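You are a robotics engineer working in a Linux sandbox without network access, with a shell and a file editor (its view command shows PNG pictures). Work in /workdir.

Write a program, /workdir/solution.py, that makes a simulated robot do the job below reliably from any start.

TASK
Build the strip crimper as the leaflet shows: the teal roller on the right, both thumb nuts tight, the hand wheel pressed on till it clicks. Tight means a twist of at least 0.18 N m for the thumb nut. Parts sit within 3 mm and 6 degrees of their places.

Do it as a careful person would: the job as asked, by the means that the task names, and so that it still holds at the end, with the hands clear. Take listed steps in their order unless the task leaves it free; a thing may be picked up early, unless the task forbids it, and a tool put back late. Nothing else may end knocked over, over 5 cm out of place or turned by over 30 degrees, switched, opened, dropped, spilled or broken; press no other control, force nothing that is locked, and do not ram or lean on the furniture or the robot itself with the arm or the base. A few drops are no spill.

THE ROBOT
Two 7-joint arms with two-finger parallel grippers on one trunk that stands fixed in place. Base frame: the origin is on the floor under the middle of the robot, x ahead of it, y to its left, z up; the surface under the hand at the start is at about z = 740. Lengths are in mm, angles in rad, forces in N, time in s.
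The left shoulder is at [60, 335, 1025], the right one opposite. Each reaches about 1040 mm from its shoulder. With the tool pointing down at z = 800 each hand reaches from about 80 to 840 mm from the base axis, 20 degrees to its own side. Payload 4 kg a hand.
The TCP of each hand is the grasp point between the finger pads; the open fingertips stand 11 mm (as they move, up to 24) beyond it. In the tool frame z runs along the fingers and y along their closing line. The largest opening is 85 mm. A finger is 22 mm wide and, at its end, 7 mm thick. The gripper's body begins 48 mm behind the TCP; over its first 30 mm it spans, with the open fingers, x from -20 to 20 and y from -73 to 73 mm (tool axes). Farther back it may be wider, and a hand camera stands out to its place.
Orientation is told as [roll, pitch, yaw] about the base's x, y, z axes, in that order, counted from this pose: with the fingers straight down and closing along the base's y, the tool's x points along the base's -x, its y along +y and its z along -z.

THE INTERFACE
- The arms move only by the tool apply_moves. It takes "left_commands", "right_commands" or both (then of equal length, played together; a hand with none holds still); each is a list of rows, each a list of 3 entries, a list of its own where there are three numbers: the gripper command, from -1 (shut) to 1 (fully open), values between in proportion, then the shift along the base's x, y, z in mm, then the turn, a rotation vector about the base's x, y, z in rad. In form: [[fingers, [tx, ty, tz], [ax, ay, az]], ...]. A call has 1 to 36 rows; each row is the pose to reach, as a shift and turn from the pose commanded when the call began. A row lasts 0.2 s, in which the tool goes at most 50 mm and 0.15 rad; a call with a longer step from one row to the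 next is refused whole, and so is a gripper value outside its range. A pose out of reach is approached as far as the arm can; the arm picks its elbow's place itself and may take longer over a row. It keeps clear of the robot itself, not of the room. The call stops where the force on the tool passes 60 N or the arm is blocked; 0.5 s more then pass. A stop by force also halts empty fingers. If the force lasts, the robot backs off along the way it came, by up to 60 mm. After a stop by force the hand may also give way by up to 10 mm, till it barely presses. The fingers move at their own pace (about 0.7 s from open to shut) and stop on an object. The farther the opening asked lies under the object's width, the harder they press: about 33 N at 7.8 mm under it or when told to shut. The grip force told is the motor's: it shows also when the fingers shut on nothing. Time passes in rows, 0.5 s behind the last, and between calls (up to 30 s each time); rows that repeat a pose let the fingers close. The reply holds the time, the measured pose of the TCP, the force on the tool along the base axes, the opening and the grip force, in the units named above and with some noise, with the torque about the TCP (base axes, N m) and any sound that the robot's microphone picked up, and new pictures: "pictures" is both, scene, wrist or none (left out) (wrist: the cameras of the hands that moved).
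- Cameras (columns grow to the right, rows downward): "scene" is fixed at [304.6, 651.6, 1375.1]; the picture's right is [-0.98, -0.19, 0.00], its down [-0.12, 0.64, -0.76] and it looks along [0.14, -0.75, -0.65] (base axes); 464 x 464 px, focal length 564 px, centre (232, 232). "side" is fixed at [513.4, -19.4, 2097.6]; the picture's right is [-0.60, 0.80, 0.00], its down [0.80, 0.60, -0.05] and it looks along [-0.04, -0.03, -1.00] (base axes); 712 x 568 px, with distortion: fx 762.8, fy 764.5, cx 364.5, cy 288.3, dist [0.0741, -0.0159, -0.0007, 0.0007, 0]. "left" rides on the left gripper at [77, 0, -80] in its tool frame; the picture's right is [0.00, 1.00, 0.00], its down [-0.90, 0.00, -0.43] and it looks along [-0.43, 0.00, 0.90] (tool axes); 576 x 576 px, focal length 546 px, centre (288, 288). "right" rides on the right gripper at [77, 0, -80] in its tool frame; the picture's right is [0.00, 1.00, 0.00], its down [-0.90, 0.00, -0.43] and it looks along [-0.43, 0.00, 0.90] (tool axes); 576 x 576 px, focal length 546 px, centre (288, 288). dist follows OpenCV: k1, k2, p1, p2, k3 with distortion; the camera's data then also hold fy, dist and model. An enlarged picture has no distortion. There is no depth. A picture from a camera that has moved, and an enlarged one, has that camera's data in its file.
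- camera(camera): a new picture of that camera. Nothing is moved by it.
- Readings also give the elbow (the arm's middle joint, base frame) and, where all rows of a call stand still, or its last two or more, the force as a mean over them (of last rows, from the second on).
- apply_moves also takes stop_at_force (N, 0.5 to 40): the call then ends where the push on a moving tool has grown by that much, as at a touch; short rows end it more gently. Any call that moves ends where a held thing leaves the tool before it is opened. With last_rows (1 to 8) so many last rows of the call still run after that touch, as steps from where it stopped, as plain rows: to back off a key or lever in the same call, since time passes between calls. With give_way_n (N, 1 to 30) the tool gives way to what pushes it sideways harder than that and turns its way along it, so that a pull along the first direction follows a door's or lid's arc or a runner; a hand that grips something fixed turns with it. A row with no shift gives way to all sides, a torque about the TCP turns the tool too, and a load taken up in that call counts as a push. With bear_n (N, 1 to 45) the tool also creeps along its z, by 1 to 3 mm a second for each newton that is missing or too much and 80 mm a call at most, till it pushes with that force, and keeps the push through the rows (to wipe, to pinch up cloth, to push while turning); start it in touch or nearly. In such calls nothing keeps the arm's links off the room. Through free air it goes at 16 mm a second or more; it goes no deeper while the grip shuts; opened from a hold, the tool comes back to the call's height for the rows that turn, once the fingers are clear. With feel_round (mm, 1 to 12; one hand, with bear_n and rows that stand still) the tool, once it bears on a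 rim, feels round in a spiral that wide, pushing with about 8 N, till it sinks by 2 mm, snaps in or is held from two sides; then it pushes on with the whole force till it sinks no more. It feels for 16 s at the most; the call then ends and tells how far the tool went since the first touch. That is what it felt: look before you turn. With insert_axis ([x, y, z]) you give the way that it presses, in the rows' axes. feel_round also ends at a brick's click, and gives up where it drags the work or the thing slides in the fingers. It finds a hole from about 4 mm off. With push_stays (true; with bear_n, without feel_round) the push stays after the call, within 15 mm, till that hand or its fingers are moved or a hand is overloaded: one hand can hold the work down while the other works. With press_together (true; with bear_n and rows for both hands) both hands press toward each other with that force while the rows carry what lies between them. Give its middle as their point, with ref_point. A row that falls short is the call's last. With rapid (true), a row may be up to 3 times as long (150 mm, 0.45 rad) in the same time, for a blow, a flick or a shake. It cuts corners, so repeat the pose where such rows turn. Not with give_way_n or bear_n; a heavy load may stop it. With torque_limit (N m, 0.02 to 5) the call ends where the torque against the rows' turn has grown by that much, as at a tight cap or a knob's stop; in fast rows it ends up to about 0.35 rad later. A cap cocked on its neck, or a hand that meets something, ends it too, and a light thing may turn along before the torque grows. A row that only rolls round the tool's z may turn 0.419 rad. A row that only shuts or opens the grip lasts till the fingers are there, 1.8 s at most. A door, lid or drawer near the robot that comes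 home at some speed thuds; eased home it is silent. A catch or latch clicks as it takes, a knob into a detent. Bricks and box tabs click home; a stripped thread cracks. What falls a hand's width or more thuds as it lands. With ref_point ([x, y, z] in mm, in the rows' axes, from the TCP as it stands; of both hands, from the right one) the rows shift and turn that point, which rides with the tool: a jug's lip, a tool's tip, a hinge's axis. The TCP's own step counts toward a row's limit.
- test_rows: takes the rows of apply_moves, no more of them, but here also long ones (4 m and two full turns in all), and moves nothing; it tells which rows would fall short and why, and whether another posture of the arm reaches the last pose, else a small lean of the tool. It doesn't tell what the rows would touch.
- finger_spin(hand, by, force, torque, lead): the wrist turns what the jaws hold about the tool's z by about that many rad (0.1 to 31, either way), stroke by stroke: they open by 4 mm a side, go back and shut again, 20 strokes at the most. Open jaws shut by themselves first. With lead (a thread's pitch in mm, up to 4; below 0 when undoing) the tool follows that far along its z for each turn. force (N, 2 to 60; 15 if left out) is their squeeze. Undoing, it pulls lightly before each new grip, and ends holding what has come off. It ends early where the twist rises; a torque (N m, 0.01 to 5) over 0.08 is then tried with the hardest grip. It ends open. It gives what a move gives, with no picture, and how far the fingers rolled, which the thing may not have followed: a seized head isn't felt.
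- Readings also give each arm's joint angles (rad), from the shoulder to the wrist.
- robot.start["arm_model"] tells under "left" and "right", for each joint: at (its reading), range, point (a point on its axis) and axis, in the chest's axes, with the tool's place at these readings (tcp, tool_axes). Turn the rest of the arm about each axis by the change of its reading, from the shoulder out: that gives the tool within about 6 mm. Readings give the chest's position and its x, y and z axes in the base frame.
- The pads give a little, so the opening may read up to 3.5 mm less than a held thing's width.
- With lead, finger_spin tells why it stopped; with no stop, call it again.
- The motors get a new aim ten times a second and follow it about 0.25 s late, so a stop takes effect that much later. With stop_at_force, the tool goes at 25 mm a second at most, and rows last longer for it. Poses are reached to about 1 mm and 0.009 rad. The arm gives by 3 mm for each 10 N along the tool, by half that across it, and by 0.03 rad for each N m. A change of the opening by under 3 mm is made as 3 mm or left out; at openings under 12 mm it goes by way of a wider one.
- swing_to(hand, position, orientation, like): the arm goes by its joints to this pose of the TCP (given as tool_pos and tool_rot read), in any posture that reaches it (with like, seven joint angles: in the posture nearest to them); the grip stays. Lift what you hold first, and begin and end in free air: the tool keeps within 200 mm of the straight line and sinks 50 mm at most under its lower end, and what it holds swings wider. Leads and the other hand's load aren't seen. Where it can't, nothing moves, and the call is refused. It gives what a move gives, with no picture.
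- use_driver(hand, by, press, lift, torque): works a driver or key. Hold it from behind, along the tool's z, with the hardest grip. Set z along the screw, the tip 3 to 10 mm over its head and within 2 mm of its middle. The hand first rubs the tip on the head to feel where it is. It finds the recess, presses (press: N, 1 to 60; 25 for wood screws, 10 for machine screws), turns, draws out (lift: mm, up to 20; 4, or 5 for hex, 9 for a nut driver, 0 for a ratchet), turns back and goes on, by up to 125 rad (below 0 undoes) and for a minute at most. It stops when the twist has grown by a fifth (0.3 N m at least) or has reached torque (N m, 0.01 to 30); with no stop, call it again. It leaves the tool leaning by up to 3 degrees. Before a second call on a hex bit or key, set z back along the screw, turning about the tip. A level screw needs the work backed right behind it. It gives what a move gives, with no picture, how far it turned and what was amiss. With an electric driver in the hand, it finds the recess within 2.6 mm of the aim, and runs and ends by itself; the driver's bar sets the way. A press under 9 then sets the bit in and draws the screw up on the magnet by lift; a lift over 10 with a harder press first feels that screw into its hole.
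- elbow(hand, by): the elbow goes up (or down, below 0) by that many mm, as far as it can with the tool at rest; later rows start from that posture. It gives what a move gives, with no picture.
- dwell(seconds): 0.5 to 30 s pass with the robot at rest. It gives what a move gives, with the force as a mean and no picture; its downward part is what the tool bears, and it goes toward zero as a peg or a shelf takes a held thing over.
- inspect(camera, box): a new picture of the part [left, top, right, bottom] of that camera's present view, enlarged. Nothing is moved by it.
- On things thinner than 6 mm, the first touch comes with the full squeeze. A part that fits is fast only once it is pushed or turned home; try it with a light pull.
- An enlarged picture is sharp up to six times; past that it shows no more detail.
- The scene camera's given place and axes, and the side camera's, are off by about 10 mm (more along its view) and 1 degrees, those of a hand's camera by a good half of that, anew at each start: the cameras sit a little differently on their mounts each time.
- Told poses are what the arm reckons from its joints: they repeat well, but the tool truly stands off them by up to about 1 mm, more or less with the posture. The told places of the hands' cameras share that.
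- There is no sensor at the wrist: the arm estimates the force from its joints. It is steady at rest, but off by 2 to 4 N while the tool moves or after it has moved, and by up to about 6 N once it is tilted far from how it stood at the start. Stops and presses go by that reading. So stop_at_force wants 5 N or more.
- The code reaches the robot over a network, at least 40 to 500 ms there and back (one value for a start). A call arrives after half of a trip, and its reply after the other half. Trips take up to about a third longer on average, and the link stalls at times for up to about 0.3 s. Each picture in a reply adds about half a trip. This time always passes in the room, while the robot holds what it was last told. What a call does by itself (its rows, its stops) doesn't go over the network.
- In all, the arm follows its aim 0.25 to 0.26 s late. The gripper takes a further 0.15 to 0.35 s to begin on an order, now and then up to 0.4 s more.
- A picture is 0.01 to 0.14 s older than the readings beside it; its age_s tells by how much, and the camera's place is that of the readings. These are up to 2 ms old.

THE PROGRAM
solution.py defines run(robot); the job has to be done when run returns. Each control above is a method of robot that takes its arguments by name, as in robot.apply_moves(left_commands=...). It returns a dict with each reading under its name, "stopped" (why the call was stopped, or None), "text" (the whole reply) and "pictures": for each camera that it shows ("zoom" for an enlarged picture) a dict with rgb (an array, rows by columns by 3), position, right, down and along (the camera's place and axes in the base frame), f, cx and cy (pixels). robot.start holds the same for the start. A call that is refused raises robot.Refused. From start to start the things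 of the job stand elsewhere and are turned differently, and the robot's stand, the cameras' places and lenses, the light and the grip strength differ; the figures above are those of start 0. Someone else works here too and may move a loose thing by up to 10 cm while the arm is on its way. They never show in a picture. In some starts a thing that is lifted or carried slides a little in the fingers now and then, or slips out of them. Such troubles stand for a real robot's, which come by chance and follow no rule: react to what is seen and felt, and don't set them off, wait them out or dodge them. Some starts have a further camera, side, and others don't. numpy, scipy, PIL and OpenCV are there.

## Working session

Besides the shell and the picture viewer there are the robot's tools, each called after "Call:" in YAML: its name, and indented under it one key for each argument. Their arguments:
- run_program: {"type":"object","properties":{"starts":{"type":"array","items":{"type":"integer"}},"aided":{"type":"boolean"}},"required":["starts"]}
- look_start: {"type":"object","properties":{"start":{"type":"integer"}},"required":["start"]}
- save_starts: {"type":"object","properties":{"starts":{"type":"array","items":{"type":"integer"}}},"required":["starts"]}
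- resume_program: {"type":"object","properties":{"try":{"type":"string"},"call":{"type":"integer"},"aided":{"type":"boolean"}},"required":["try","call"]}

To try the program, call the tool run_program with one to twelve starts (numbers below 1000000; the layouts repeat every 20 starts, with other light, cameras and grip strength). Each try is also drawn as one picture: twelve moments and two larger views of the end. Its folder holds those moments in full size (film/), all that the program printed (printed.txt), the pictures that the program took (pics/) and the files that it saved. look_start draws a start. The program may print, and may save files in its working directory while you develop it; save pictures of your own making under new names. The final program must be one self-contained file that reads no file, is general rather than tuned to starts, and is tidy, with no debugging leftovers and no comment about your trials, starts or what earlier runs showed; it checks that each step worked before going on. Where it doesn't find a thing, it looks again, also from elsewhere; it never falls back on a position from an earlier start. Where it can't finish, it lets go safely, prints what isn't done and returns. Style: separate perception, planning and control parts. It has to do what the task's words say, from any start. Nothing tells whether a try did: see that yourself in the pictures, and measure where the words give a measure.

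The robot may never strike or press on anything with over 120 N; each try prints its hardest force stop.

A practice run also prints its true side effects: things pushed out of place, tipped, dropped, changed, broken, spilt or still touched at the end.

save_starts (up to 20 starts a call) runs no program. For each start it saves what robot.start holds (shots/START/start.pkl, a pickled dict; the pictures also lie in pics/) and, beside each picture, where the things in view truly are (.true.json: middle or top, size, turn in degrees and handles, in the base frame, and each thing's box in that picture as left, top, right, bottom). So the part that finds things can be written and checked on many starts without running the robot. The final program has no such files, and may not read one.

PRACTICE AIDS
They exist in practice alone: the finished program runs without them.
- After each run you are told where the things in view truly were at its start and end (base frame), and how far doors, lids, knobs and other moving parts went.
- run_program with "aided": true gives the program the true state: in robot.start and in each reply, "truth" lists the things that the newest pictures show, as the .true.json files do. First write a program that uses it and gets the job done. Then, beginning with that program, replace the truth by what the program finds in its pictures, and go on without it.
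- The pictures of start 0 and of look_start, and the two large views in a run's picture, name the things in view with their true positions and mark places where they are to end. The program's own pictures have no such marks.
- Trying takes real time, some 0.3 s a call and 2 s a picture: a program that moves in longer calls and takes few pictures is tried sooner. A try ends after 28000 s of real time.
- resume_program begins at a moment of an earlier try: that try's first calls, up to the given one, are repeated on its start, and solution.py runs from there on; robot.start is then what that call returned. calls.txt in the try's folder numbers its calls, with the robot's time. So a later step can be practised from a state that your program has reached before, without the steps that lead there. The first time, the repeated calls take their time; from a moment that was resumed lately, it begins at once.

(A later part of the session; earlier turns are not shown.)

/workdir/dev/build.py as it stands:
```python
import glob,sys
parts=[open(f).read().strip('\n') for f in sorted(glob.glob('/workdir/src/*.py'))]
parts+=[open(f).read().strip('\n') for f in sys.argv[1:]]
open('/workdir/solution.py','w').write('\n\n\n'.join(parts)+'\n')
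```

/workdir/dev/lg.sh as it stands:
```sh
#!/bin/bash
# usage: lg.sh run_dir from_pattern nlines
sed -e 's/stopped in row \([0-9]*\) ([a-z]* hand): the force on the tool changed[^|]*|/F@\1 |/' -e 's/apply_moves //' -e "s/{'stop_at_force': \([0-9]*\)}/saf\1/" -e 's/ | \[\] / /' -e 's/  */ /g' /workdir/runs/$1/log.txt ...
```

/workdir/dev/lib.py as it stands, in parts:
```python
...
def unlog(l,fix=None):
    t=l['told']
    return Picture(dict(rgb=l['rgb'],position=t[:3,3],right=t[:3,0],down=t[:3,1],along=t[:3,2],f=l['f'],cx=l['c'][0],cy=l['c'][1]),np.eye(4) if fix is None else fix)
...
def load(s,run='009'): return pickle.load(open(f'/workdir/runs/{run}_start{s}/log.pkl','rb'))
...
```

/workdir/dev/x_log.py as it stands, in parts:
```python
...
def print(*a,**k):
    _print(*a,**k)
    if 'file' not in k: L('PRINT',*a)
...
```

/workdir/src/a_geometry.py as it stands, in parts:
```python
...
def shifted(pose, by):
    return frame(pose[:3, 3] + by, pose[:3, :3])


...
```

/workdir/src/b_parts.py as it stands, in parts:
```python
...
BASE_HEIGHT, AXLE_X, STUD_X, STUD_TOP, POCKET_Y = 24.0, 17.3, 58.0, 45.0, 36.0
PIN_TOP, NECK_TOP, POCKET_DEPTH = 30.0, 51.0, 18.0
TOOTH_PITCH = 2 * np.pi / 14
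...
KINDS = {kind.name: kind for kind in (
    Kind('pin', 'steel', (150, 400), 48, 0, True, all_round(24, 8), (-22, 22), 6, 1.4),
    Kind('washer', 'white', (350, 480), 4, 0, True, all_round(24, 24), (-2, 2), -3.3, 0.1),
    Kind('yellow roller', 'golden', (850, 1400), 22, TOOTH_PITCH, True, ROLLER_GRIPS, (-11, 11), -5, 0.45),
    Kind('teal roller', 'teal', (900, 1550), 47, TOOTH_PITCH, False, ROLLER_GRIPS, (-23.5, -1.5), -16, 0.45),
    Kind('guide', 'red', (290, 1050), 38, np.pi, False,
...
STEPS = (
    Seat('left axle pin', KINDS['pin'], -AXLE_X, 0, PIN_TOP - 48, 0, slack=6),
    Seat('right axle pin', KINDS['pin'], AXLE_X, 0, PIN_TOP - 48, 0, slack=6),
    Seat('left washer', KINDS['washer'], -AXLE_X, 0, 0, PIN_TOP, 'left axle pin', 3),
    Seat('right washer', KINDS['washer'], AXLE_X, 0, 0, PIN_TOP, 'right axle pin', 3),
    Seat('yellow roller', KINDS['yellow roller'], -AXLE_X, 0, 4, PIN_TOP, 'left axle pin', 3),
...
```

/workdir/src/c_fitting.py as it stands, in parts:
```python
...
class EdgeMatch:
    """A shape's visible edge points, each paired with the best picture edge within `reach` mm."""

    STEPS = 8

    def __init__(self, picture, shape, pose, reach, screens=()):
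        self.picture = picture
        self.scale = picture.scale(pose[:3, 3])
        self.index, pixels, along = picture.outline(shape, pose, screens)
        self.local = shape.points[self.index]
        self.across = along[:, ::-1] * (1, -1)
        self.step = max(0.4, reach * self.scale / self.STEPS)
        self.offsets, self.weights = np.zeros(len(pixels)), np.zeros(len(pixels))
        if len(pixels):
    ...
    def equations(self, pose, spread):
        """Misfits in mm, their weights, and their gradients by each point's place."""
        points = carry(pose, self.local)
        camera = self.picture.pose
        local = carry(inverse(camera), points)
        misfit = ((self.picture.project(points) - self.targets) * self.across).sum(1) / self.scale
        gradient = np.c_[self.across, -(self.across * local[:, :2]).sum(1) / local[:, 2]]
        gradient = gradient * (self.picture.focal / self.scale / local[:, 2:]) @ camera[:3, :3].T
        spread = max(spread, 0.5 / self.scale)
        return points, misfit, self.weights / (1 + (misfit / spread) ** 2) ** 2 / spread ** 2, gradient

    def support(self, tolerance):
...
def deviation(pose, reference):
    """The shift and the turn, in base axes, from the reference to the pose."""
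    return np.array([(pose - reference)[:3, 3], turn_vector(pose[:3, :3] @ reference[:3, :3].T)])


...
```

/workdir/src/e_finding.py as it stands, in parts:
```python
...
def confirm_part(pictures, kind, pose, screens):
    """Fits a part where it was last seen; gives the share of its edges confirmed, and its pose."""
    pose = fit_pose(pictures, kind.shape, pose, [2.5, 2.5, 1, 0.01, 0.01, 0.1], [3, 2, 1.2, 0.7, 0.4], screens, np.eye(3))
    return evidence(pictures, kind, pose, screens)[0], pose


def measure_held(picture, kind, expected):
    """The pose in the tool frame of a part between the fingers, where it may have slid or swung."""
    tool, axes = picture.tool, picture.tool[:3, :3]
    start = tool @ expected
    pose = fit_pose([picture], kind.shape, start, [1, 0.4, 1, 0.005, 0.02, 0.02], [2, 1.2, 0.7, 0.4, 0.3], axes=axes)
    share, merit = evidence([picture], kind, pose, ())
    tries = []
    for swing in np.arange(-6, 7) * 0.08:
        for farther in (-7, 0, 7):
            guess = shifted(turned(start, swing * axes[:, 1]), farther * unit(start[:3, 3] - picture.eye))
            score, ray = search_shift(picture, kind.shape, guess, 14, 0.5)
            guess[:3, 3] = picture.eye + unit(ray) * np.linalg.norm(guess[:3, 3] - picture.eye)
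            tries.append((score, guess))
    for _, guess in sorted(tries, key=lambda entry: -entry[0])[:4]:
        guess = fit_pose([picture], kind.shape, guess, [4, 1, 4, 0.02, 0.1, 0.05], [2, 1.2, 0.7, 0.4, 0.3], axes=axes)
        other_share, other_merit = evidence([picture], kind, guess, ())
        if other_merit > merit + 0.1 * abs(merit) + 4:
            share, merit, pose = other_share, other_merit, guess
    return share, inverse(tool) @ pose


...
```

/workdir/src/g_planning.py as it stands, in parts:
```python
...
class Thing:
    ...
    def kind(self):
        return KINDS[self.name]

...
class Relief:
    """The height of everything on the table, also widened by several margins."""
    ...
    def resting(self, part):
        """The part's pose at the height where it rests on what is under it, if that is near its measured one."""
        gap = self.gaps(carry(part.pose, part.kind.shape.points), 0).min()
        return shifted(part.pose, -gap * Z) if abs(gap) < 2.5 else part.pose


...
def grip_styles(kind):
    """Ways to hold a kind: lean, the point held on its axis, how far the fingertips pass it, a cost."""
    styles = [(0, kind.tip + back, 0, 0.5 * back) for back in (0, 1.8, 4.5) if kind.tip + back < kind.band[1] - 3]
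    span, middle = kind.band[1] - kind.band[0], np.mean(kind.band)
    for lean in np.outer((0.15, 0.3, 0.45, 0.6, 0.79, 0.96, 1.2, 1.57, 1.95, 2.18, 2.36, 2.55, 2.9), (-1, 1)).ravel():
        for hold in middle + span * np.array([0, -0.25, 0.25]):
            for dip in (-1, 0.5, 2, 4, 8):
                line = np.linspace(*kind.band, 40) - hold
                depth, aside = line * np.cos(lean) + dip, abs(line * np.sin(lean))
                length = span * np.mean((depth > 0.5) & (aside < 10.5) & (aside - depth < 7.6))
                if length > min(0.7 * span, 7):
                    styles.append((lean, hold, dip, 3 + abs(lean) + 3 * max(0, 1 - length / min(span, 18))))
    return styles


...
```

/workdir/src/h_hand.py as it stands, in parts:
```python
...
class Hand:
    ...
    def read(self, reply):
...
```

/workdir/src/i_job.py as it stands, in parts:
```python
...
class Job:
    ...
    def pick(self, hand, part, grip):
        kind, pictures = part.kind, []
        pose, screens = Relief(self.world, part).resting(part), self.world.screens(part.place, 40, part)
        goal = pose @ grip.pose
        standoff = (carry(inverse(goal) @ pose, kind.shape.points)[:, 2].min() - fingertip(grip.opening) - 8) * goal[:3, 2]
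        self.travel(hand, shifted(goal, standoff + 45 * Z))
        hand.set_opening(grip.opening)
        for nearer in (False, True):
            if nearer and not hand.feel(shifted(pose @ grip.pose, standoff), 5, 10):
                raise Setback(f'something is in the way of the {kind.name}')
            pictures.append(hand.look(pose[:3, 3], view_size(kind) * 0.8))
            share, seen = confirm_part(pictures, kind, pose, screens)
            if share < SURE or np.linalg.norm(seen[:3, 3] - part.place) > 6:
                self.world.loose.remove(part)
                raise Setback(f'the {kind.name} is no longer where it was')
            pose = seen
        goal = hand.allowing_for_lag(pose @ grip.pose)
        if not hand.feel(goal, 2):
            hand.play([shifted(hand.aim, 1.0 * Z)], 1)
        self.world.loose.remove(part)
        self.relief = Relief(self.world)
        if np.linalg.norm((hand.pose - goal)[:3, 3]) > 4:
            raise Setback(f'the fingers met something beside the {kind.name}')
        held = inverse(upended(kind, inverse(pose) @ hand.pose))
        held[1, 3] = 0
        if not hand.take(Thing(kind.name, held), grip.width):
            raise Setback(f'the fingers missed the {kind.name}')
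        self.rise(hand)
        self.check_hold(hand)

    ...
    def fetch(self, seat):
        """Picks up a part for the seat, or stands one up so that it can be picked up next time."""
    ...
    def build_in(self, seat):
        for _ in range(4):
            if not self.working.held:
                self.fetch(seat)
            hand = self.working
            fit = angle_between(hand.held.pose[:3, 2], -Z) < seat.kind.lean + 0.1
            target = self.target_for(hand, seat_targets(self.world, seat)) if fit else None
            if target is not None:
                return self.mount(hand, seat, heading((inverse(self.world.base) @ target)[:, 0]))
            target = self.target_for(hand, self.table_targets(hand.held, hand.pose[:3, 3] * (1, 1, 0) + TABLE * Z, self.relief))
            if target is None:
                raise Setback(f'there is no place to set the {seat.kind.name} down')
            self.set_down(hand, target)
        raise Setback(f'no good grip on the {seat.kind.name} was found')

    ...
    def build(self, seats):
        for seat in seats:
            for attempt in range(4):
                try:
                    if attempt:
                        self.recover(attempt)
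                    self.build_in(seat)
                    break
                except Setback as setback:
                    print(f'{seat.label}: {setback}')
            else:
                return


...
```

View /workdir/dev/m.png

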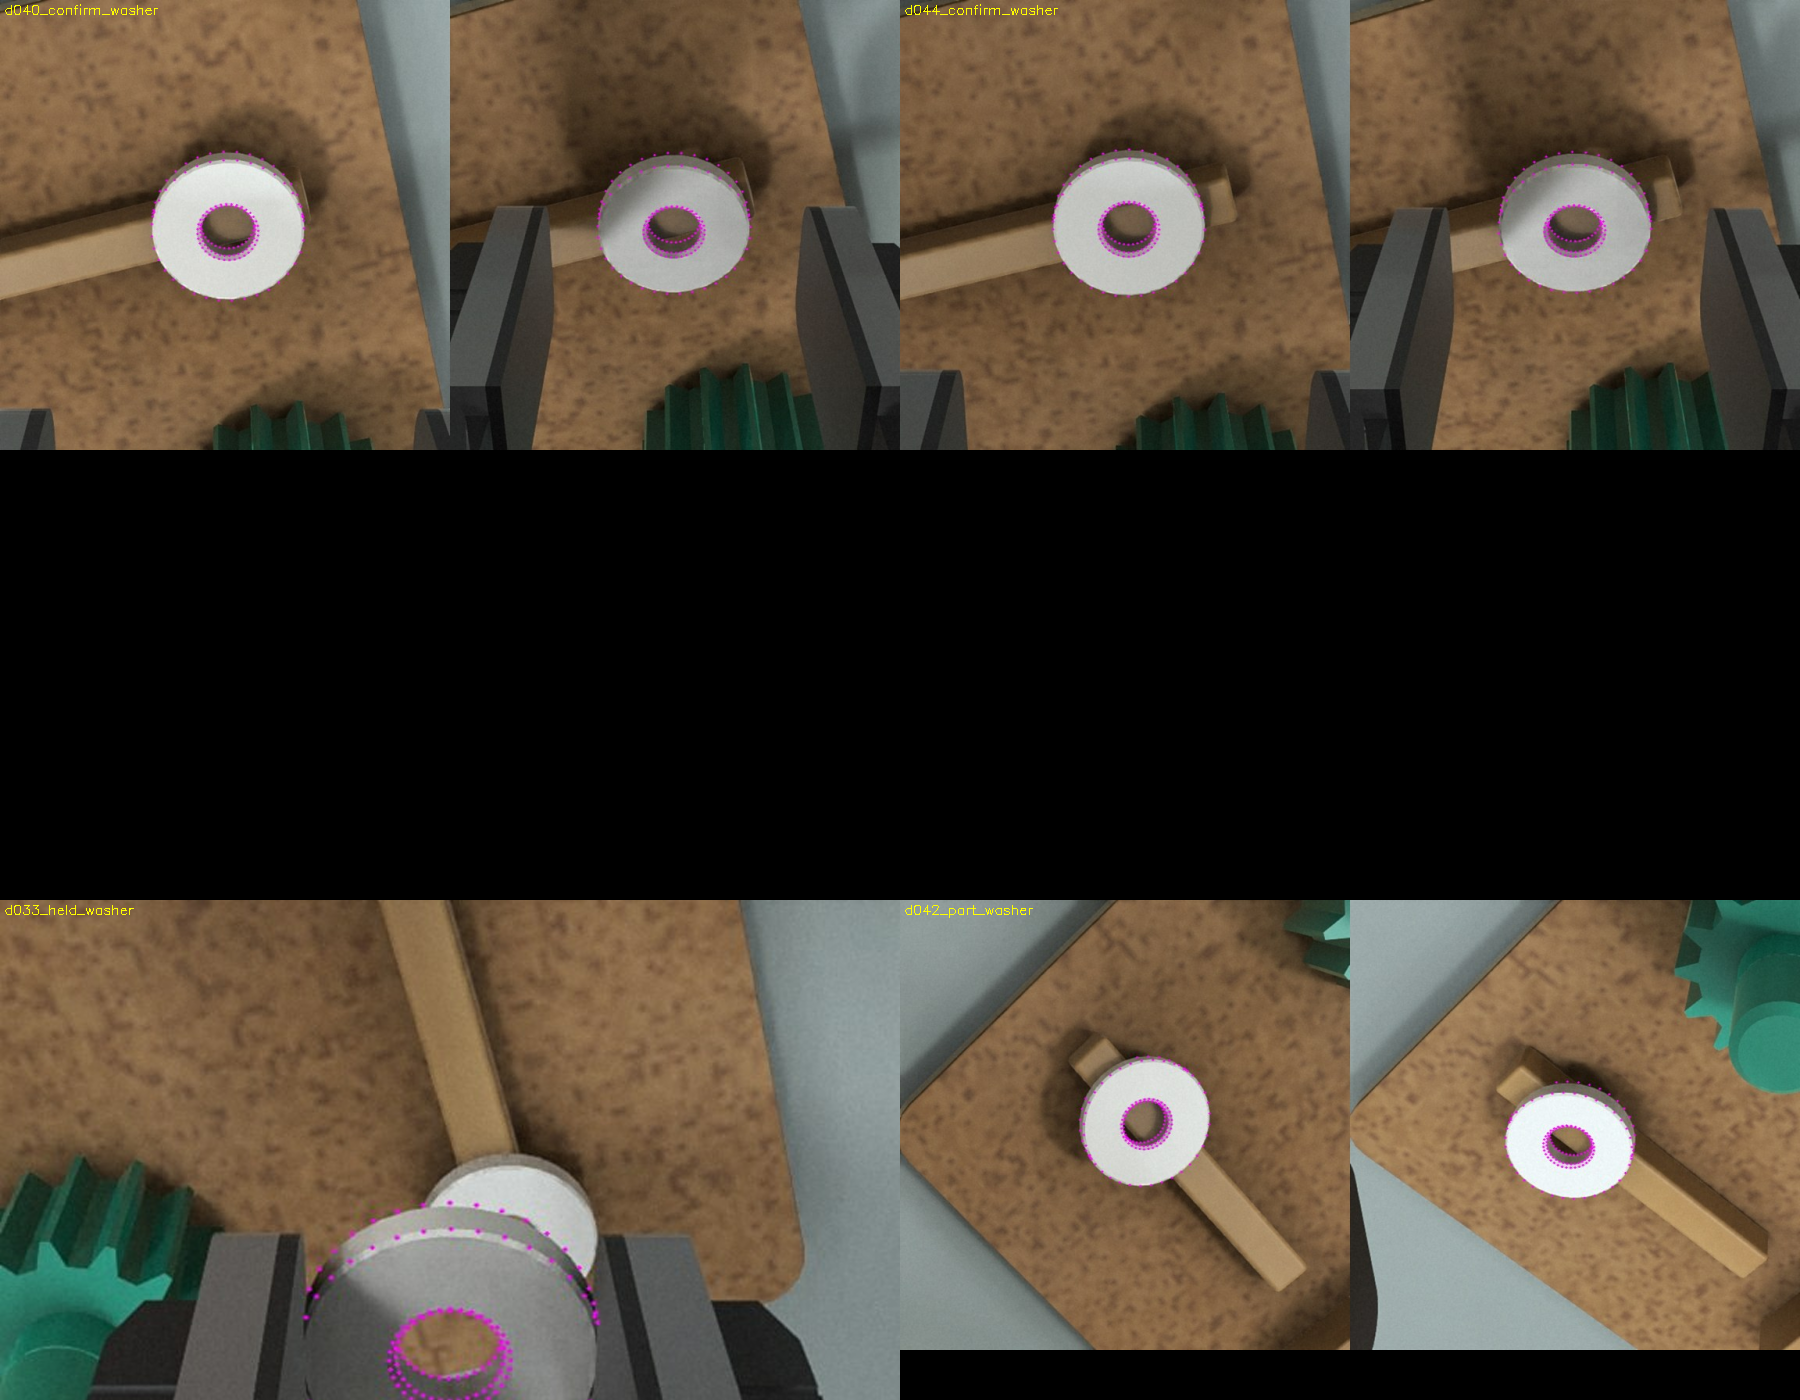

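```bash
cd /workdir && python - <<'E'
def sub(p,*pairs):
    s=open(p).read()
    for a,b in pairs:
        assert a in s,(p,a)
        s=s.replace(a,b)
    open(p,'w').write(s)
sub('src/b_parts.py',("30.0, 51.0, 18.0","33.0, 51.0, 15.0"),("(-2, 2), -3.3, 0.1)","(-2, 2), -4.2, 0.1)"),
 ("PIN_TOP - 48, 0, slack=6)","PIN_TOP - 48, 0, slack=2)"))
sub('src/c_fitting.py',("** 2) ** 2 / spread ** 2, gradient","** 2) ** 2 / variance, gradient"),
 ("        spread = max(spread, 0.5 / self.scale)\n","        spread = max(spread, 0.5 / self.scale)\n        variance = spread ** 2 + self.weights.sum() * self.COMMON_ERROR ** 2\n"),
 ("    STEPS = 8\n","    STEPS = 8\n    COMMON_ERROR = 0.03  # the part of the misfits that does not average out\n"))
sub('src/g_planning.py',('''    styles = [(0, kind.tip + back, 0, 0.5 * back) for back in (0, 1.8, 4.5) if kind.tip + back < kind.band[1] - 3]
''','''    cover = kind.band[1] - kind.tip
    styles = [(0, kind.tip + back, 0, 12 * back / cover) for back in (0, 1, 1.8, 2.7, 4.5) if back < cover - 3]
'''))
sub('src/e_finding.py',("[2.5, 2.5, 1, 0.01, 0.01, 0.1]","[2.5, 2.5, 0.2, 0.005, 0.005, 0.1]"),
 ("[1, 0.4, 1, 0.005, 0.02, 0.02], [2","[0.5, 0.2, 0.5, 0.005, 0.01, 0.01], [2"))
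sub('src/i_job.py',('''        pose, screens = Relief(self.world, part).resting(part), self.world.screens(part.place, 40, part)
''','''        pose = shifted(part.pose, (Relief(self.world, part).resting(part) - part.pose)[:3, 3] / 2)
        screens = self.world.screens(part.place, 40, part)
'''),('''            if not self.working.held:
                self.fetch(seat)
            hand = self.working
''','''            if not any(hand.held for hand in self.hands):
                self.fetch(seat)
            hand = next(hand for hand in self.hands if hand.held)
'''))
E
cat > dev/sub.py <<'E'
def sub(p,*pairs):
    p='/workdir/'+p; s=open(p).read()
    for a,b in pairs:
        assert a in s,(p,a)
        s=s.replace(a,b)
    open(p,'w').write(s)
def between(p,a,b,new):
    p='/workdir/'+p; s=open(p).read()
    i=s.index(a); j=s.index(b,i) if b else len(s)
    open(p,'w').write(s[:i]+new+s[j:])
E
cat >> dev/lib.py <<'E'
def dbg(f):
    d=pickle.load(open(f,'rb')); P=[]
    for l in d['pics']:
        p=unlog(dict(l,rgb=cv2.imdecode(l['jpg'],1)),l['fix']); p.screens=[s.astype(float) for s in l['screens']]; p.tint=l['tint']; P.append(p)
    d['pics']=P; d['screens']=[s.astype(float) for s in d['screens']]; d['file']=f
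    return d
E
cd dev; cat > t8.py <<'E'
from lib import *
for f in sorted(glob.glob('/workdir/runs/010_start*/d*held*.pkl'))[:32]:
    d=dbg(f); k=KINDS[d['kind']]; p=d['pics'][0]
    sh,Q=measure_held(p,k,d['start'])
    print(f[-26:-4],'%.2f'%sh,Q[:3,3],(deviation(Q,d['start']).ravel()*[1,1,1,57,57,57]).round(2))
E
python t8.py | grep pin; python t4.py 0 4 | cut -c1-900; ./lg.sh 010_start2 "slipped out" 0; grep -B12 "slipped out" ../runs/010_start2/log.txt | cut -c1-250
```

```text
0_start1/d017_held_pin 0.76 [-0.376 -0.089 30.94 ] [ 0.26 -0.09  0.23  0.12 -0.13  0.01]
0_start1/d018_held_pin 0.79 [-0.353 -0.07  30.908] [ 0.03  0.03 -0.04 -0.07 -0.01 -0.  ]
0_start1/d020_held_pin 0.77 [-0.151 -0.07  30.658] [ 0.04  0.01 -0.01 -0.06  0.09  0.  ]
0_start1/d025_held_pin 0.71 [-0.073 -0.073 30.922] [ 0.12 -0.07  0.15  0.13 -0.21  0.01]
0_start1/d026_held_pin 0.77 [-0.059 -0.084 30.868] [ 0.01  0.   -0.02 -0.01 -0.   -0.  ]
0_start1/d028_held_pin 0.76 [ 0.041 -0.067 30.752] [ 0.03  0.02 -0.01 -0.06  0.03  0.  ]
0_start2/d017_held_pin 0.73 [ 1.356 -0.067 29.592] [ 1.22 -0.07 -0.97  0.22  0.36  0.04]
0_start2/d018_held_pin 0.79 [ 1.241 -0.064 29.774] [ 0.04  0.01 -0.05 -0.05 -0.05 -0.  ]
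0_start2/d020_held_pin 0.76 [ 1.523 -0.05  29.343] [ 0.03  0.01 -0.04 -0.06  0.02 -0.  ]
0_start2/d025_held_pin 0.61 [-6.078 -0.422 35.692] [-5.56 -0.42  4.83  0.13 -4.27  0.06]
0_start2/d026_held_pin 0.68 [ 0.307  0.023 30.187] [ 0.03 -0.03 -0.06  0.1  -0.06  0.  ]
0_start2/d028_held_pin 0.75 [ 0.587 -0.001 29.8  ] [ 0.04 -0.03 -0.01  0.08  0.06  0.  ]
0 teal roller 0.59 [-1.1, -0.1, 0.4] t0.1/0 4s | washer 0.64 [-1.4, 0.1, -0.4] t2.2/0 0s | guide 0.68 [-1.3, -0.4, 0.4] t88.9/90 1s | pin 0.69 [-1.5, -0.2, -0.0] t0.2/0 0s | yellow roller 0.66 [-1.7, -0.4, -0.1] t18.6/18 0s | guide 0.57 [-1.1, -0.1, -0.5] t0.2/0 2s | spacer 0.61 [-0.7, -0.1, 0.6] t0.5/0 0s | plate 0.79 [-0.4, -0.3, 0.2] t0.0/0 1s | spacer 0.62 [-0.5, -0.5, -0.1] t0.3/0 0s | wheel 0.69 [-0.3, -0.7, -0.3] t1.2/0 1s
4 teal roller 0.81 [-1.4, 0.5, 0.8] t0.0/0 1s | washer 0.83 [-1.3, -0.0, 0.3] t0.7/0 0s | pin 0.85 [-1.3, -0.2, 0.4] t0.4/0 0s | guide 0.65 [-1.3, -0.1, 0.4] t0.3/0 0s | yellow roller 0.84 [-1.7, 0.2, -0.1] t17.6/18 0s | guide 0.67 [-0.9, -0.2, 0.3] t0.3/0 0s | nut 0.77 [-2.0, 0.1, -0.9] t42.2/42 1s | spacer 0.69 [-2.6, 0.8, 0.3] t0.4/0 0s | plate 0.84 [-2.2, 1.1, 0.5] t0.3/0 1s | !!spacer 0.63 [-2.8, 1.7, 0.9] t0.2/0 0s | wheel 0.75 [-2.1, 0.5, -0.4] t0.7/0 0s
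[415 946s] PRINT far strip guide: the guide slipped out of the fingers
[368 831s] feel False off home [ 0.44  0.33  4.11 -0.04 -0.    0.24] F [ 0.5  0.5 -1.1]
[369 848s]     apply_moves {'bear_n': 10, 'feel_round': 2.5, 'insert_axis': [0, 0, -1]} |  | ['the left tool went since the first touch: [0.5, 0.1, -0.1]'] F [-2.1, 1.0, 7.6] T [0.11, 0.21, -0.03] P [470.3, -112.6, 795.1] w 24.1
[370 850s]     apply_moves {'stop_at_force': 6} | stopped in row 6 (left hand): the force on the tool changed by as much | [] F [-0.4, 0.4, -2.0] T [-0.18, 0.13, -0.02] P [470.2, -112.2, 795.2] w 24.1
[370 850s] feel False off home [ 0.81  0.58  4.12 -0.15  0.26 -0.21] F [-0.4  0.4 -2. ]
[371 854s] PRINT far strip guide: the far strip guide does not go home
[371 854s] RECOVER
[377 866s]     elbow {'hand': 'left', 'by': 200} |  | ['left hand out of reach, approached as far as the arm can: row 1'] F [1.4, 1.0, -2.2] T [-0.13, 0.26, 0.14] P [380.1, -16.0, 1022.8] w 24.1
[379 869s]     elbow {'hand': 'left', 'by': 200} |  | ['left hand out of reach, approached as far as the arm can: row 1'] F [-0.9, 1.8, -2.7] T [-0.43, -0.16, 0.07] P [360.5, 4.0, 1054.2] w 24.1
[406 913s] slabs [('roller board', 0.73, [431.0, 130.0], -96), ('frame board', 0.62, [450.0, -381.0], -90), ('base', 0.74, [435.0, -127.0], -69)]
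[407 924s]     apply_moves {} |  | ['heard: thud'] F [1.0, 1.2, -1.3] T [-0.32, 0.08, 0.01] P [382.2, 382.6, 1059.5] w 85.1
[412 937s] d085 part spacer 0.52 [ 392.37 -146.83  771.62] tilt 71.7 2s
[412 937s] ===== far strip guide
[415 946s] PRINT far strip guide: the guide slipped out of the fingers
```

```bash
cd /workdir && python - <<'E'
import sys; sys.path.insert(0,'dev')
from sub import *
sub('src/e_finding.py',("other_merit > merit + 0.1 * abs(merit) + 4","other_merit > merit + 0.25 * abs(merit) + 8"))
sub('src/i_job.py',("for attempt in range(4):\n                try","for attempt in range(2):\n                try"))
E
python dev/build.py dev/x_log.py
```

```text
(no output)
```

Call:
run_program:
  starts: [0,3,4,6,7,8]

```text
start 0: the program ran to its end; ended at 387 s after 216 calls; force stops 0; side effects: crimper washer0 is still touched; picture: runs/011_start0/film.png
truly, at the start (base frame, mm): crimper base middle [446.0, 4.0, 775.0], turned -102.0 degrees; axle pin middle [515.0, 289.0, 772.0], turned -94.0 degrees; thick washer middle [508.0, 195.0, 758.0], turned -94.0 degrees; spacer middle [599.0, -300.0, 753.0], turned 151.0 degrees; slotted strip guide middle [375.0, 289.0, 767.0], turned -94.0 degrees; axle pin middle [512.0, 244.0, 772.0], turned -94.0 degrees; thick washer middle [506.0, 157.0, 758.0], turned -94.0 degrees; spacer middle [445.0, -265.0, 761.0], turned -90.0 degrees; slotted strip guide middle [580.0, 161.0, 746.0], turned -69.0 degrees; short fluted roller middle [565.0, 265.0, 756.0], turned -71.0 degrees; necked fluted roller middle [414.0, 154.0, 771.0], turned -12.0 degrees; top plate middle [515.0, -280.0, 762.0], turned -90.0 degrees; thumb nut middle [303.0, -181.0, 746.0], turned -80.0 degrees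; thumb nut middle [297.0, -350.0, 746.0], turned 167.0 degrees; hand wheel middle [405.0, -338.0, 759.0], turned -90.0 degrees; board of frame parts middle [450.0, -280.0, 750.0], turned -90.0 degrees
truly, at the end (base frame, mm): crimper base middle [446.0, 4.0, 775.0], turned -102.0 degrees; axle pin middle [442.0, -13.0, 773.0], turned -150.0 degrees; thick washer middle [381.0, 381.0, 1040.0], turned -149.0 degrees; spacer middle [599.0, -300.0, 753.0], turned 151.0 degrees; slotted strip guide middle [375.0, 289.0, 767.0], turned -94.0 degrees; axle pin middle [449.0, 21.0, 773.0], turned -120.0 degrees; thick washer middle [449.0, 21.0, 766.0], turned -62.0 degrees; spacer middle [445.0, -265.0, 761.0], turned -90.0 degrees; slotted strip guide middle [580.0, 161.0, 746.0], turned -69.0 degrees; short fluted roller middle [565.0, 265.0, 756.0], turned -71.0 degrees; necked fluted roller middle [414.0, 154.0, 771.0], turned -12.0 degrees; top plate middle [515.0, -280.0, 762.0], turned -90.0 degrees; thumb nut middle [303.0, -181.0, 746.0], turned -80.0 degrees; thumb nut middle [297.0, -350.0, 746.0], turned 167.0 degrees; hand wheel middle [405.0, -338.0, 759.0], turned -90.0 degrees; board of frame parts middle [450.0, -280.0, 750.0], turned -90.0 degrees
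right washer: there is no place to set the washer down
right washer: there is no place to set the washer down

start 3: the program ran to its end; ended at 1399 s after 576 calls; force stops 0; side effects: none; picture: runs/011_start3/film.png
truly, at the start (base frame, mm): crimper base middle [486.0, -63.0, 775.0], turned -94.0 degrees; axle pin middle [502.0, 247.0, 772.0], turned -100.0 degrees; thick washer middle [485.0, 155.0, 758.0], turned -100.0 degrees; spacer middle [323.0, -326.0, 748.0], turned -82.0 degrees; slotted strip guide middle [362.0, 262.0, 767.0], turned -100.0 degrees; axle pin middle [494.0, 203.0, 772.0], turned -100.0 degrees; thick washer middle [479.0, 117.0, 758.0], turned -100.0 degrees; spacer middle [445.0, -303.0, 761.0], turned -83.0 degrees; slotted strip guide middle [597.0, 278.0, 759.0], turned 46.0 degrees; short fluted roller middle [403.0, 275.0, 759.0], turned 171.0 degrees; necked fluted roller middle [408.0, 112.0, 771.0], turned 20.0 degrees; top plate middle [517.0, -310.0, 762.0], turned -83.0 degrees; thumb nut middle [296.0, -153.0, 746.0], turned 172.0 degrees; thumb nut middle [290.0, -369.0, 746.0], turned -170.0 degrees; hand wheel middle [414.0, -381.0, 759.0], turned -83.0 degrees; board of rollers middle [422.0, 200.0, 751.0], turned -100.0 degrees
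truly, at the end (base frame, mm): crimper base middle [486.0, -63.0, 775.0], turned -94.0 degrees; axle pin middle [485.0, -81.0, 773.0], turned -150.0 degrees; thick washer middle [485.0, -81.0, 766.0], turned -77.0 degrees; spacer middle [482.0, -121.0, 777.0], turned 137.0 degrees; slotted strip guide middle [450.0, -61.0, 768.0], turned 86.0 degrees; axle pin middle [487.0, -46.0, 773.0], turned -134.0 degrees; thick washer middle [487.0, -46.0, 766.0], turned -59.0 degrees; spacer middle [490.0, -6.0, 777.0], turned -26.0 degrees; slotted strip guide middle [522.0, -66.0, 768.0], turned 86.0 degrees; short fluted roller middle [487.0, -46.0, 779.0], turned 113.0 degrees; necked fluted roller middle [485.0, -81.0, 791.0], turned 39.0 degrees; top plate middle [485.0, -64.0, 793.0], turned -94.0 degrees; thumb nut middle [490.0, -6.0, 802.0], turned 172.0 degrees; thumb nut middle [482.0, -121.0, 802.0], turned -119.0 degrees; hand wheel middle [485.0, -81.0, 817.0], turned -4.0 degrees; board of frame parts middle [452.0, -318.0, 750.0], turned -83.0 degrees
right washer: there is no place to set the washer down

start 4: the program ran to its end; ended at 1213 s after 515 calls; force stops 0; side effects: none; picture: runs/011_start4/film.png
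truly, at the start (base frame, mm): crimper base middle [477.0, 15.0, 775.0], turned -96.0 degrees; axle pin middle [518.0, 353.0, 772.0], turned -77.0 degrees; thick washer middle [538.0, 261.0, 758.0], turned -77.0 degrees; spacer middle [617.0, -237.0, 753.0], turned -112.0 degrees; slotted strip guide middle [383.0, 313.0, 767.0], turned -77.0 degrees; axle pin middle [527.0, 309.0, 772.0], turned -77.0 degrees; thick washer middle [546.0, 224.0, 758.0], turned -77.0 degrees; spacer middle [445.0, -215.0, 761.0], turned -90.0 degrees; slotted strip guide middle [401.0, 364.0, 767.0], turned 23.0 degrees; short fluted roller middle [571.0, 354.0, 756.0], turned 52.0 degrees; necked fluted roller middle [499.0, 214.0, 771.0], turned -73.0 degrees; top plate middle [515.0, -230.0, 762.0], turned -90.0 degrees; thumb nut middle [333.0, -195.0, 751.0], turned 172.0 degrees; thumb nut middle [293.0, -210.0, 746.0], turned -80.0 degrees; hand wheel middle [405.0, -288.0, 759.0], turned -90.0 degrees; board of rollers middle [462.0, 279.0, 751.0], turned -77.0 degrees
truly, at the end (base frame, mm): crimper base middle [476.0, 15.0, 775.0], turned -96.0 degrees; axle pin middle [478.0, 32.0, 773.0], turned -143.0 degrees; thick washer middle [478.0, 32.0, 766.0], turned -40.0 degrees; spacer middle [482.0, 73.0, 777.0], turned -72.0 degrees; slotted strip guide middle [512.0, 11.0, 768.0], turned -96.0 degrees; axle pin middle [474.0, -2.0, 773.0], turned -131.0 degrees; thick washer middle [474.0, -2.0, 766.0], turned -114.0 degrees; spacer middle [470.0, -43.0, 777.0], turned -50.0 degrees; slotted strip guide middle [441.0, 19.0, 768.0], turned 84.0 degrees; short fluted roller middle [478.0, 32.0, 779.0], turned -19.0 degrees; necked fluted roller middle [474.0, -2.0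, 791.0], turned -135.0 degrees; top plate middle [476.0, 15.0, 793.0], turned -96.0 degrees; thumb nut middle [470.0, -43.0, 802.0], turned 99.0 degrees; thumb nut middle [483.0, 73.0, 802.0], turned -134.0 degrees; hand wheel middle [405.0, -288.0, 759.0], turned -90.0 degrees; board of rollers middle [462.0, 279.0, 751.0], turned -78.0 degrees
hand wheel: the fingers met something beside the wheel
hand wheel: the fingers met something beside the wheel

start 6: the program ran to its end; ended at 55 s after 42 calls; force stops 0; side effects: none; picture: runs/011_start6/film.png
truly, at the start (base frame, mm): crimper base middle [485.0, -177.0, 775.0], turned -86.0 degrees; axle pin middle [524.0, 139.0, 772.0], turned -93.0 degrees; thick washer middle [519.0, 45.0, 758.0], turned -93.0 degrees; spacer middle [289.0, -273.0, 753.0], turned 174.0 degrees; slotted strip guide middle [384.0, 137.0, 767.0], turned -93.0 degrees; axle pin middle [522.0, 94.0, 772.0], turned -93.0 degrees; thick washer middle [517.0, 7.0, 758.0], turned -93.0 degrees; spacer middle [445.0, -415.0, 761.0], turned -90.0 degrees; slotted strip guide middle [292.0, 82.0, 759.0], turned -61.0 degrees; short fluted roller middle [499.0, 191.0, 756.0], turned 142.0 degrees; necked fluted roller middle [453.0, 1.0, 771.0], turned -66.0 degrees; top plate middle [515.0, -430.0, 762.0], turned -90.0 degrees; thumb nut middle [285.0, -320.0, 746.0], turned 17.0 degrees; thumb nut middle [314.0, -400.0, 746.0], turned 127.0 degrees; hand wheel middle [405.0, -488.0, 759.0], turned -90.0 degrees; board of frame parts middle [450.0, -430.0, 750.0], turned -90.0 degrees
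truly, at the end (base frame, mm): crimper base middle [485.0, -177.0, 775.0], turned -86.0 degrees; axle pin middle [524.0, 139.0, 772.0], turned -93.0 degrees; thick washer middle [519.0, 45.0, 758.0], turned -93.0 degrees; spacer middle [289.0, -273.0, 753.0], turned 174.0 degrees; slotted strip guide middle [384.0, 137.0, 767.0], turned -93.0 degrees; axle pin middle [522.0, 94.0, 772.0], turned -93.0 degrees; thick washer middle [517.0, 7.0, 758.0], turned -93.0 degrees; spacer middle [445.0, -415.0, 761.0], turned -90.0 degrees; slotted strip guide middle [292.0, 82.0, 759.0], turned -61.0 degrees; short fluted roller middle [499.0, 191.0, 756.0], turned 142.0 degrees; necked fluted roller middle [453.0, 1.0, 771.0], turned -66.0 degrees; top plate middle [515.0, -430.0, 762.0], turned -90.0 degrees; thumb nut middle [285.0, -320.0, 746.0], turned 17.0 degrees; thumb nut middle [314.0, -400.0, 746.0], turned 127.0 degrees; hand wheel middle [405.0, -488.0, 759.0], turned -90.0 degrees; board of frame parts middle [450.0, -430.0, 750.0], turned -90.0 degrees
Traceback (most recent call last):
  File "solution.py", line 1783, in run
    if not globals().get('RESUME'): return _run(Spy(robot))
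                                           ~~~~^^^^^^^^^^^^
  File "solution.py", line 1705, in run
    job.prepare()
    ~~~~~~~~~~~^^
  File "solution.py", line 1680, in prepare
    self.survey(0)
    ~~~~~~~~~~~^^^
  File "solution.py", line 1430, in survey
    self.map_table(pictures)
    ~~~~~~~~~~~~~~^^^^^^^^^^
  File "solution.py", line 1443, in map_table
    raise Setback(f'the {name} was not found')
<run_path>.Setback: the frame board was not found

start 7: the program ran to its end; ended at 1049 s after 519 calls; force stops 0; side effects: none; picture: runs/011_start7/film.png
truly, at the start (base frame, mm): crimper base middle [568.0, -17.0, 775.0], turned -65.0 degrees; axle pin middle [620.0, 290.0, 772.0], turned -90.0 degrees; thick washer middle [620.0, 196.0, 758.0], turned -90.0 degrees; spacer middle [398.0, 99.0, 753.0], turned 34.0 degrees; slotted strip guide middle [480.0, 280.0, 767.0], turned -90.0 degrees; axle pin middle [620.0, 245.0, 772.0], turned -90.0 degrees; thick washer middle [620.0, 158.0, 758.0], turned -90.0 degrees; spacer middle [545.0, -265.0, 761.0], turned -90.0 degrees; slotted strip guide middle [406.0, 148.0, 759.0], turned -168.0 degrees; short fluted roller middle [673.0, 221.0, 756.0], turned -51.0 degrees; necked fluted roller middle [559.0, 193.0, 771.0], turned -143.0 degrees; top plate middle [615.0, -280.0, 762.0], turned -90.0 degrees; thumb nut middle [392.0, -239.0, 746.0], turned -159.0 degrees; thumb nut middle [432.0, -321.0, 750.0], turned 0.0 degrees; hand wheel middle [505.0, -338.0, 759.0], turned -90.0 degrees; board of frame parts middle [550.0, -280.0, 750.0], turned -90.0 degrees
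truly, at the end (base frame, mm): crimper base middle [567.0, -17.0, 775.0], turned -65.0 degrees; axle pin middle [560.0, -2.0, 773.0], turned -139.0 degrees; thick washer middle [575.0, -33.0, 766.0], turned 84.0 degrees; spacer middle [543.0, 35.0, 777.0], turned 56.0 degrees; slotted strip guide middle [600.0, -2.0, 768.0], turned -65.0 degrees; axle pin middle [575.0, -33.0, 773.0], turned -110.0 degrees; thick washer middle [560.0, -2.0, 766.0], turned -50.0 degrees; spacer middle [592.0, -70.0, 777.0], turned -20.0 degrees; slotted strip guide middle [535.0, -32.0, 768.0], turned 115.0 degrees; short fluted roller middle [560.0, -2.0, 779.0], turned -91.0 degrees; necked fluted roller middle [575.0, -33.0, 791.0], turned 179.0 degrees; top plate middle [568.0, -17.0, 793.0], turned -65.0 degrees; thumb nut middle [543.0, 35.0, 802.0], turned -165.0 degrees; thumb nut middle [490.0, -69.0, 746.0], turned -24.0 degrees; hand wheel middle [505.0, -338.0, 759.0], turned -90.0 degrees; board of frame parts middle [550.0, -280.0, 750.0], turned -90.0 degrees
left thumb nut: the fingers missed the nut
right thumb nut: no nut was found
right thumb nut: no nut was found

start 8: the program ran to its end; ended at 708 s after 421 calls; force stops 0; side effects: crimper spacer0 is still touched; picture: runs/011_start8/film.png
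truly, at the start (base frame, mm): crimper base middle [462.0, -10.0, 775.0], turned -68.0 degrees; axle pin middle [511.0, 288.0, 772.0], turned -90.0 degrees; thick washer middle [511.0, 194.0, 758.0], turned -90.0 degrees; spacer middle [577.0, -361.0, 748.0], turned -88.0 degrees; slotted strip guide middle [371.0, 280.0, 767.0], turned -90.0 degrees; axle pin middle [511.0, 243.0, 772.0], turned -90.0 degrees; thick washer middle [510.0, 156.0, 758.0], turned -90.0 degrees; spacer middle [445.0, -265.0, 761.0], turned -90.0 degrees; slotted strip guide middle [625.0, 218.0, 759.0], turned 59.0 degrees; short fluted roller middle [515.0, 386.0, 751.0], turned -64.0 degrees; necked fluted roller middle [434.0, 284.0, 771.0], turned -168.0 degrees; top plate middle [515.0, -280.0, 762.0], turned -90.0 degrees; thumb nut middle [287.0, -147.0, 746.0], turned -18.0 degrees; thumb nut middle [303.0, -201.0, 746.0], turned 71.0 degrees; hand wheel middle [302.0, -347.0, 751.0], turned -156.0 degrees; board of rollers middle [441.0, 229.0, 751.0], turned -90.0 degrees
truly, at the end (base frame, mm): crimper base middle [462.0, -10.0, 775.0], turned -68.0 degrees; axle pin middle [468.0, -26.0, 773.0], turned -143.0 degrees; thick washer middle [468.0, -26.0, 766.0], turned -40.0 degrees; spacer middle [380.0, -380.0, 1038.0], turned 56.0 degrees; slotted strip guide middle [495.0, 4.0, 768.0], turned -68.0 degrees; axle pin middle [455.0, 6.0, 773.0], turned -130.0 degrees; thick washer middle [455.0, 6.0, 766.0], turned -38.0 degrees; spacer middle [440.0, 44.0, 777.0], turned -22.0 degrees; slotted strip guide middle [429.0, -24.0, 768.0], turned 112.0 degrees; short fluted roller middle [455.0, 6.0, 779.0], turned -119.0 degrees; necked fluted roller middle [468.0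, -26.0, 791.0], turned 151.0 degrees; top plate middle [515.0, -280.0, 762.0], turned -90.0 degrees; thumb nut middle [287.0, -147.0, 746.0], turned -18.0 degrees; thumb nut middle [303.0, -201.0, 746.0], turned 71.0 degrees; hand wheel middle [302.0, -347.0, 751.0], turned -156.0 degrees; board of frame parts middle [450.0, -280.0, 750.0], turned -90.0 degrees
right spacer: there is no place to set the spacer down
right spacer: there is no place to set the spacer down
```

```bash
cd /workdir; dev/lg.sh 011_start3 "===== top plate" 75 420 | grep -v "confirm\|base 0"
```

```text
[437 782s] ===== top plate
[437 782s] pick right plate [ 517.37 -310.15 761.81] cost 0.7 open 45 yaw,tilt (-1.45, array([ 0., -0., 0.]))
[444 796s] take True 32.0 32.3
[446 798s] d102 held plate 0.70 [-0.44 -0.05 20.22] d [-0.18 -0.05 0.28 0. 0.15 0.11] 0s
[448 802s] d103 held plate 0.74 [-0.56 -0.03 20.34] d [-0.12 0.02 0.11 0.01 -0.01 -0.04] 0s
[450 805s] feel True off home [ 0.37 -0.51 30.85 0.18 -0.03 0.15] F [ 2.2 -0.4 1.5]
[452 806s] d105 held plate 0.74 [-0.56 -0.02 20.36] d [-0. 0.01 0.03 0.01 0. 0. ] 0s
[455 814s] saf6 | F@26 F [0.8, 0.2, 2.4] T [-0.11, 0.23, 0.12] P [486.3, -62.6, 818.3] w 32.0
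[455 814s] feel False off home [-0.26 0.56 5.5 0.17 0. 0.3 ] F [0.8 0.2 2.4]
[456 819s] {'bear_n': 10, 'feel_round': 2.5, 'insert_axis': [0, 0, -1]} | stopped in row 3 (right hand): it sank and bears again, or is held from two sides; the commanded pose is now the measured one | ['the right tool went since the first touch: [-0.7, -1.1, -5.2]'] F [2.1, 1.8, 3.2] T [-0.21, 0.34, 0.2] P [485.7, -63.7, 813.0] w 32.0
[457 820s] saf6 | F@5 F [1.9, 1.7, 3.1] T [-0.22, 0.36, 0.2] P [485.7, -63.7, 813.0] w 32.0
[457 820s] feel False off home [-0.85 -0.62 0.21 -0.06 -0.04 0.07] F [1.9 1.7 3.1]
[461 825s] d107 built plate 0.84 d [-0.59 -0.24 0.27 0.03 0.11 0.01]
[461 825s] ===== left thumb nut
[461 825s] pick left nut [ 297.73 -153.64 746.25] cost 0.2 open 39 yaw,tilt (2.09, array([ 0., -0., 0.]))
[472 848s] take True 26.0 26
[474 852s] d110 held nut 0.81 [-0.19 0.01 22.27] d [-0.13 0.01 -0.21 0.01 -0.13 0. ] 0s
[476 856s] d111 held nut 0.74 [-0.17 0. 22.24] d [ 0.03 -0. -0.03 0.02 -0.04 0. ] 0s
[478 858s] feel True off home [ 1.69 -0.2 19.63 -0.57 -0.37 0.69] F [ 0.8 -0.6 -0.4]
[480 860s] d113 held nut 0.74 [-0.16 -0. 22.23] d [ 0.01 -0.01 -0.01 0.02 -0.01 -0. ] 0s
[483 866s] saf6 | F@13 F [1.0, 1.7, -0.1] T [0.08, 0.13, 0.09] P [490.8, -5.5, 830.8] w 26.0
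[483 866s] feel False off home [ 0.08 -0.07 6.93 -0.11 0.17 0.04] F [ 1. 1.7 -0.1]
[484 929s] finger_spin {'hand': 'left', 'by': 31, 'force': 15, 'torque': 0.3, 'lead': 1.0} | | ['fingers rolled: 16.057', 'strokes: 6'] F [0.5, 0.0, 0.0] T [0.03, 0.1, 0.12] P [490.5, -4.8, 829.1] w 38.8
[485 1002s] finger_spin {'hand': 'left', 'by': 31, 'force': 15, 'torque': 0.3, 'lead': 1.0} | | ['fingers rolled: 15.708', 'strokes: 6'] F [0.7, 1.4, -0.8] T [-0.22, 0.12, 0.04] P [490.7, -4.7, 827.1] w 38.8
[486 1052s] finger_spin {'hand': 'left', 'by': 31, 'force': 15, 'torque': 0.3, 'lead': 1.0} | the twist at the wrist rose to the torque asked for | ['fingers rolled: 6.51', 'strokes: 5'] F [-0.2, 0.4, -1.3] T [0.03, 0.1, 0.07] P [490.4, -4.6, 827.3] w 38.8
[490 1056s] d115 built nut 0.81 d [-0.17 0.02 1.31 -0.34 -0.3 0.47]
[490 1056s] ===== right thumb nut
[490 1056s] pick right nut [ 290.94 -369.21 745.08] cost 6.0 open 39 yaw,tilt (2.88, array([ 0.08, 0.29, -0. ]))
[503 1084s] take True 25.6 26
[505 1087s] d118 held nut 0.74 [ 0.06 -0.03 20.72] d [ 0.09 -0.03 0.05 -0.01 0.05 0.02] 0s
[505 1087s] set_down [ 350. -180. 746.5] 0.0
[508 1092s] d119 held nut 0.75 [ 0.06 -0.04 20.72] d [ 0. -0.01 -0. -0. 0.07 0. ] 0s
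[510 1101s] saf5 | F@13 F [1.0, -1.1, 0.6] T [0.1, 0.28, -0.1] P [353.1, -174.9, 766.2] w 25.6
[517 1111s] d120 part nut 0.81 [ 350.55 -179.6 746.31] tilt 0.7 0s
[517 1111s] pick left nut [ 350.55 -179.6 746.31] cost 0.5 open 39 yaw,tilt (2.09, array([ 0., -0., 0.]))
[528 1135s] take True 25.6 26
[530 1138s] d123 held nut 0.82 [-0.3 -0.09 22.4 ] d [-0.01 -0.09 0.12 -0.02 0.05 0. ] 0s
[532 1141s] d124 held nut 0.82 [-0.36 -0.1 22.49] d [-0.06 -0.01 0.09 -0.01 0.05 -0. ] 0s
[534 1144s] feel True off home [-0.37 -0.14 19.74 0.1 -0.19 -0.47] F [-0.3 0.4 -1.6]
[536 1145s] d126 held nut 0.82 [-0.41 -0.1 22.57] d [-0.06 0. 0.08 -0.01 0.06 0. ] 0s
[539 1152s] saf6 | F@15 F [0.5, 1.0, -1.0] T [-0.04, 0.06, 0.04] P [482.4, -121.2, 830.7] w 25.2
[539 1152s] feel False off home [ 0.19 -0.23 6.37 -0.04 0.22 -0.19] F [ 0.5 1. -1. ]
[540 1215s] finger_spin {'hand': 'left', 'by': 31, 'force': 15, 'torque': 0.3, 'lead': 1.0} | | ['fingers rolled: 15.708', 'strokes: 6'] F [-0.1, 1.2, -1.2] T [-0.31, 0.07, 0.03] P [482.4, -121.1, 827.6] w 38.0
[541 1287s] finger_spin {'hand': 'left', 'by': 31, 'force': 15, 'torque': 0.3, 'lead': 1.0} | | ['fingers rolled: 15.708', 'strokes: 6'] F [0.4, 0.6, -1.2] T [-0.11, 0.01, 0.0] P [483.4, -121.4, 826.0] w 38.0
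[542 1337s] finger_spin {'hand': 'left', 'by': 31, 'force': 15, 'torque': 0.3, 'lead': 1.0} | the twist at the wrist rose to the torque asked for | ['fingers rolled: 6.51', 'strokes: 5'] F [0.7, 1.3, -1.6] T [-0.16, 0.05, -0.03] P [482.5, -120.9, 825.1] w 38.0
[546 1342s] d128 built nut 0.81 d [ 0.75 0.04 -0.05 -0.14 0.59 -0.57]
[546 1342s] ===== hand wheel
[546 1342s] pick right wheel [ 415.03 -380.51 758.46] cost 1.7 open 52 yaw,tilt (3.09, array([ 0., -0., 0.]))
[557 1366s] take True 38.8 39.4
[559 1370s] d131 held wheel 0.77 [-0.6 -0.01 20.37] d [-0.23 -0.01 -0.25 -0. 0.14 0.05] 0s
[562 1375s] d132 held wheel 0.79 [-0.52 -0.01 20.25] d [ 0.08 -0. -0.12 -0.03 -0.02 0.06] 0s
[564 1378s] feel True off home [-1.14 0.58 20.84 0.19 -0.29 -0.82] F [ 1.2 -1.9 1.3]
[566 1379s] d134 held wheel 0.79 [-0.47 -0.02 20.23] d [ 0.05 -0.01 -0.01 -0.01 0.09 0.01] 0s
[569 1385s] saf6 | F@9 F [0.6, -0.7, 1.6] T [0.07, 0.32, 0.02] P [485.4, -80.0, 844.0] w 38.8
[569 1385s] feel False off home [ 0.11 0.62 12.93 0.11 0.07 0.26] F [ 0.6 -0.7 1.6]
[570 1387s] {'bear_n': 30} | F [-5.0, -2.4, 26.4] T [-0.04, 0.35, 0.01] P [486.2, -79.0, 833.0] w 38.8
[574 1393s] d136 built wheel 0.82 d [-0.07 -0.27 5.83 0.6 -0.31 39.3 ]
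```

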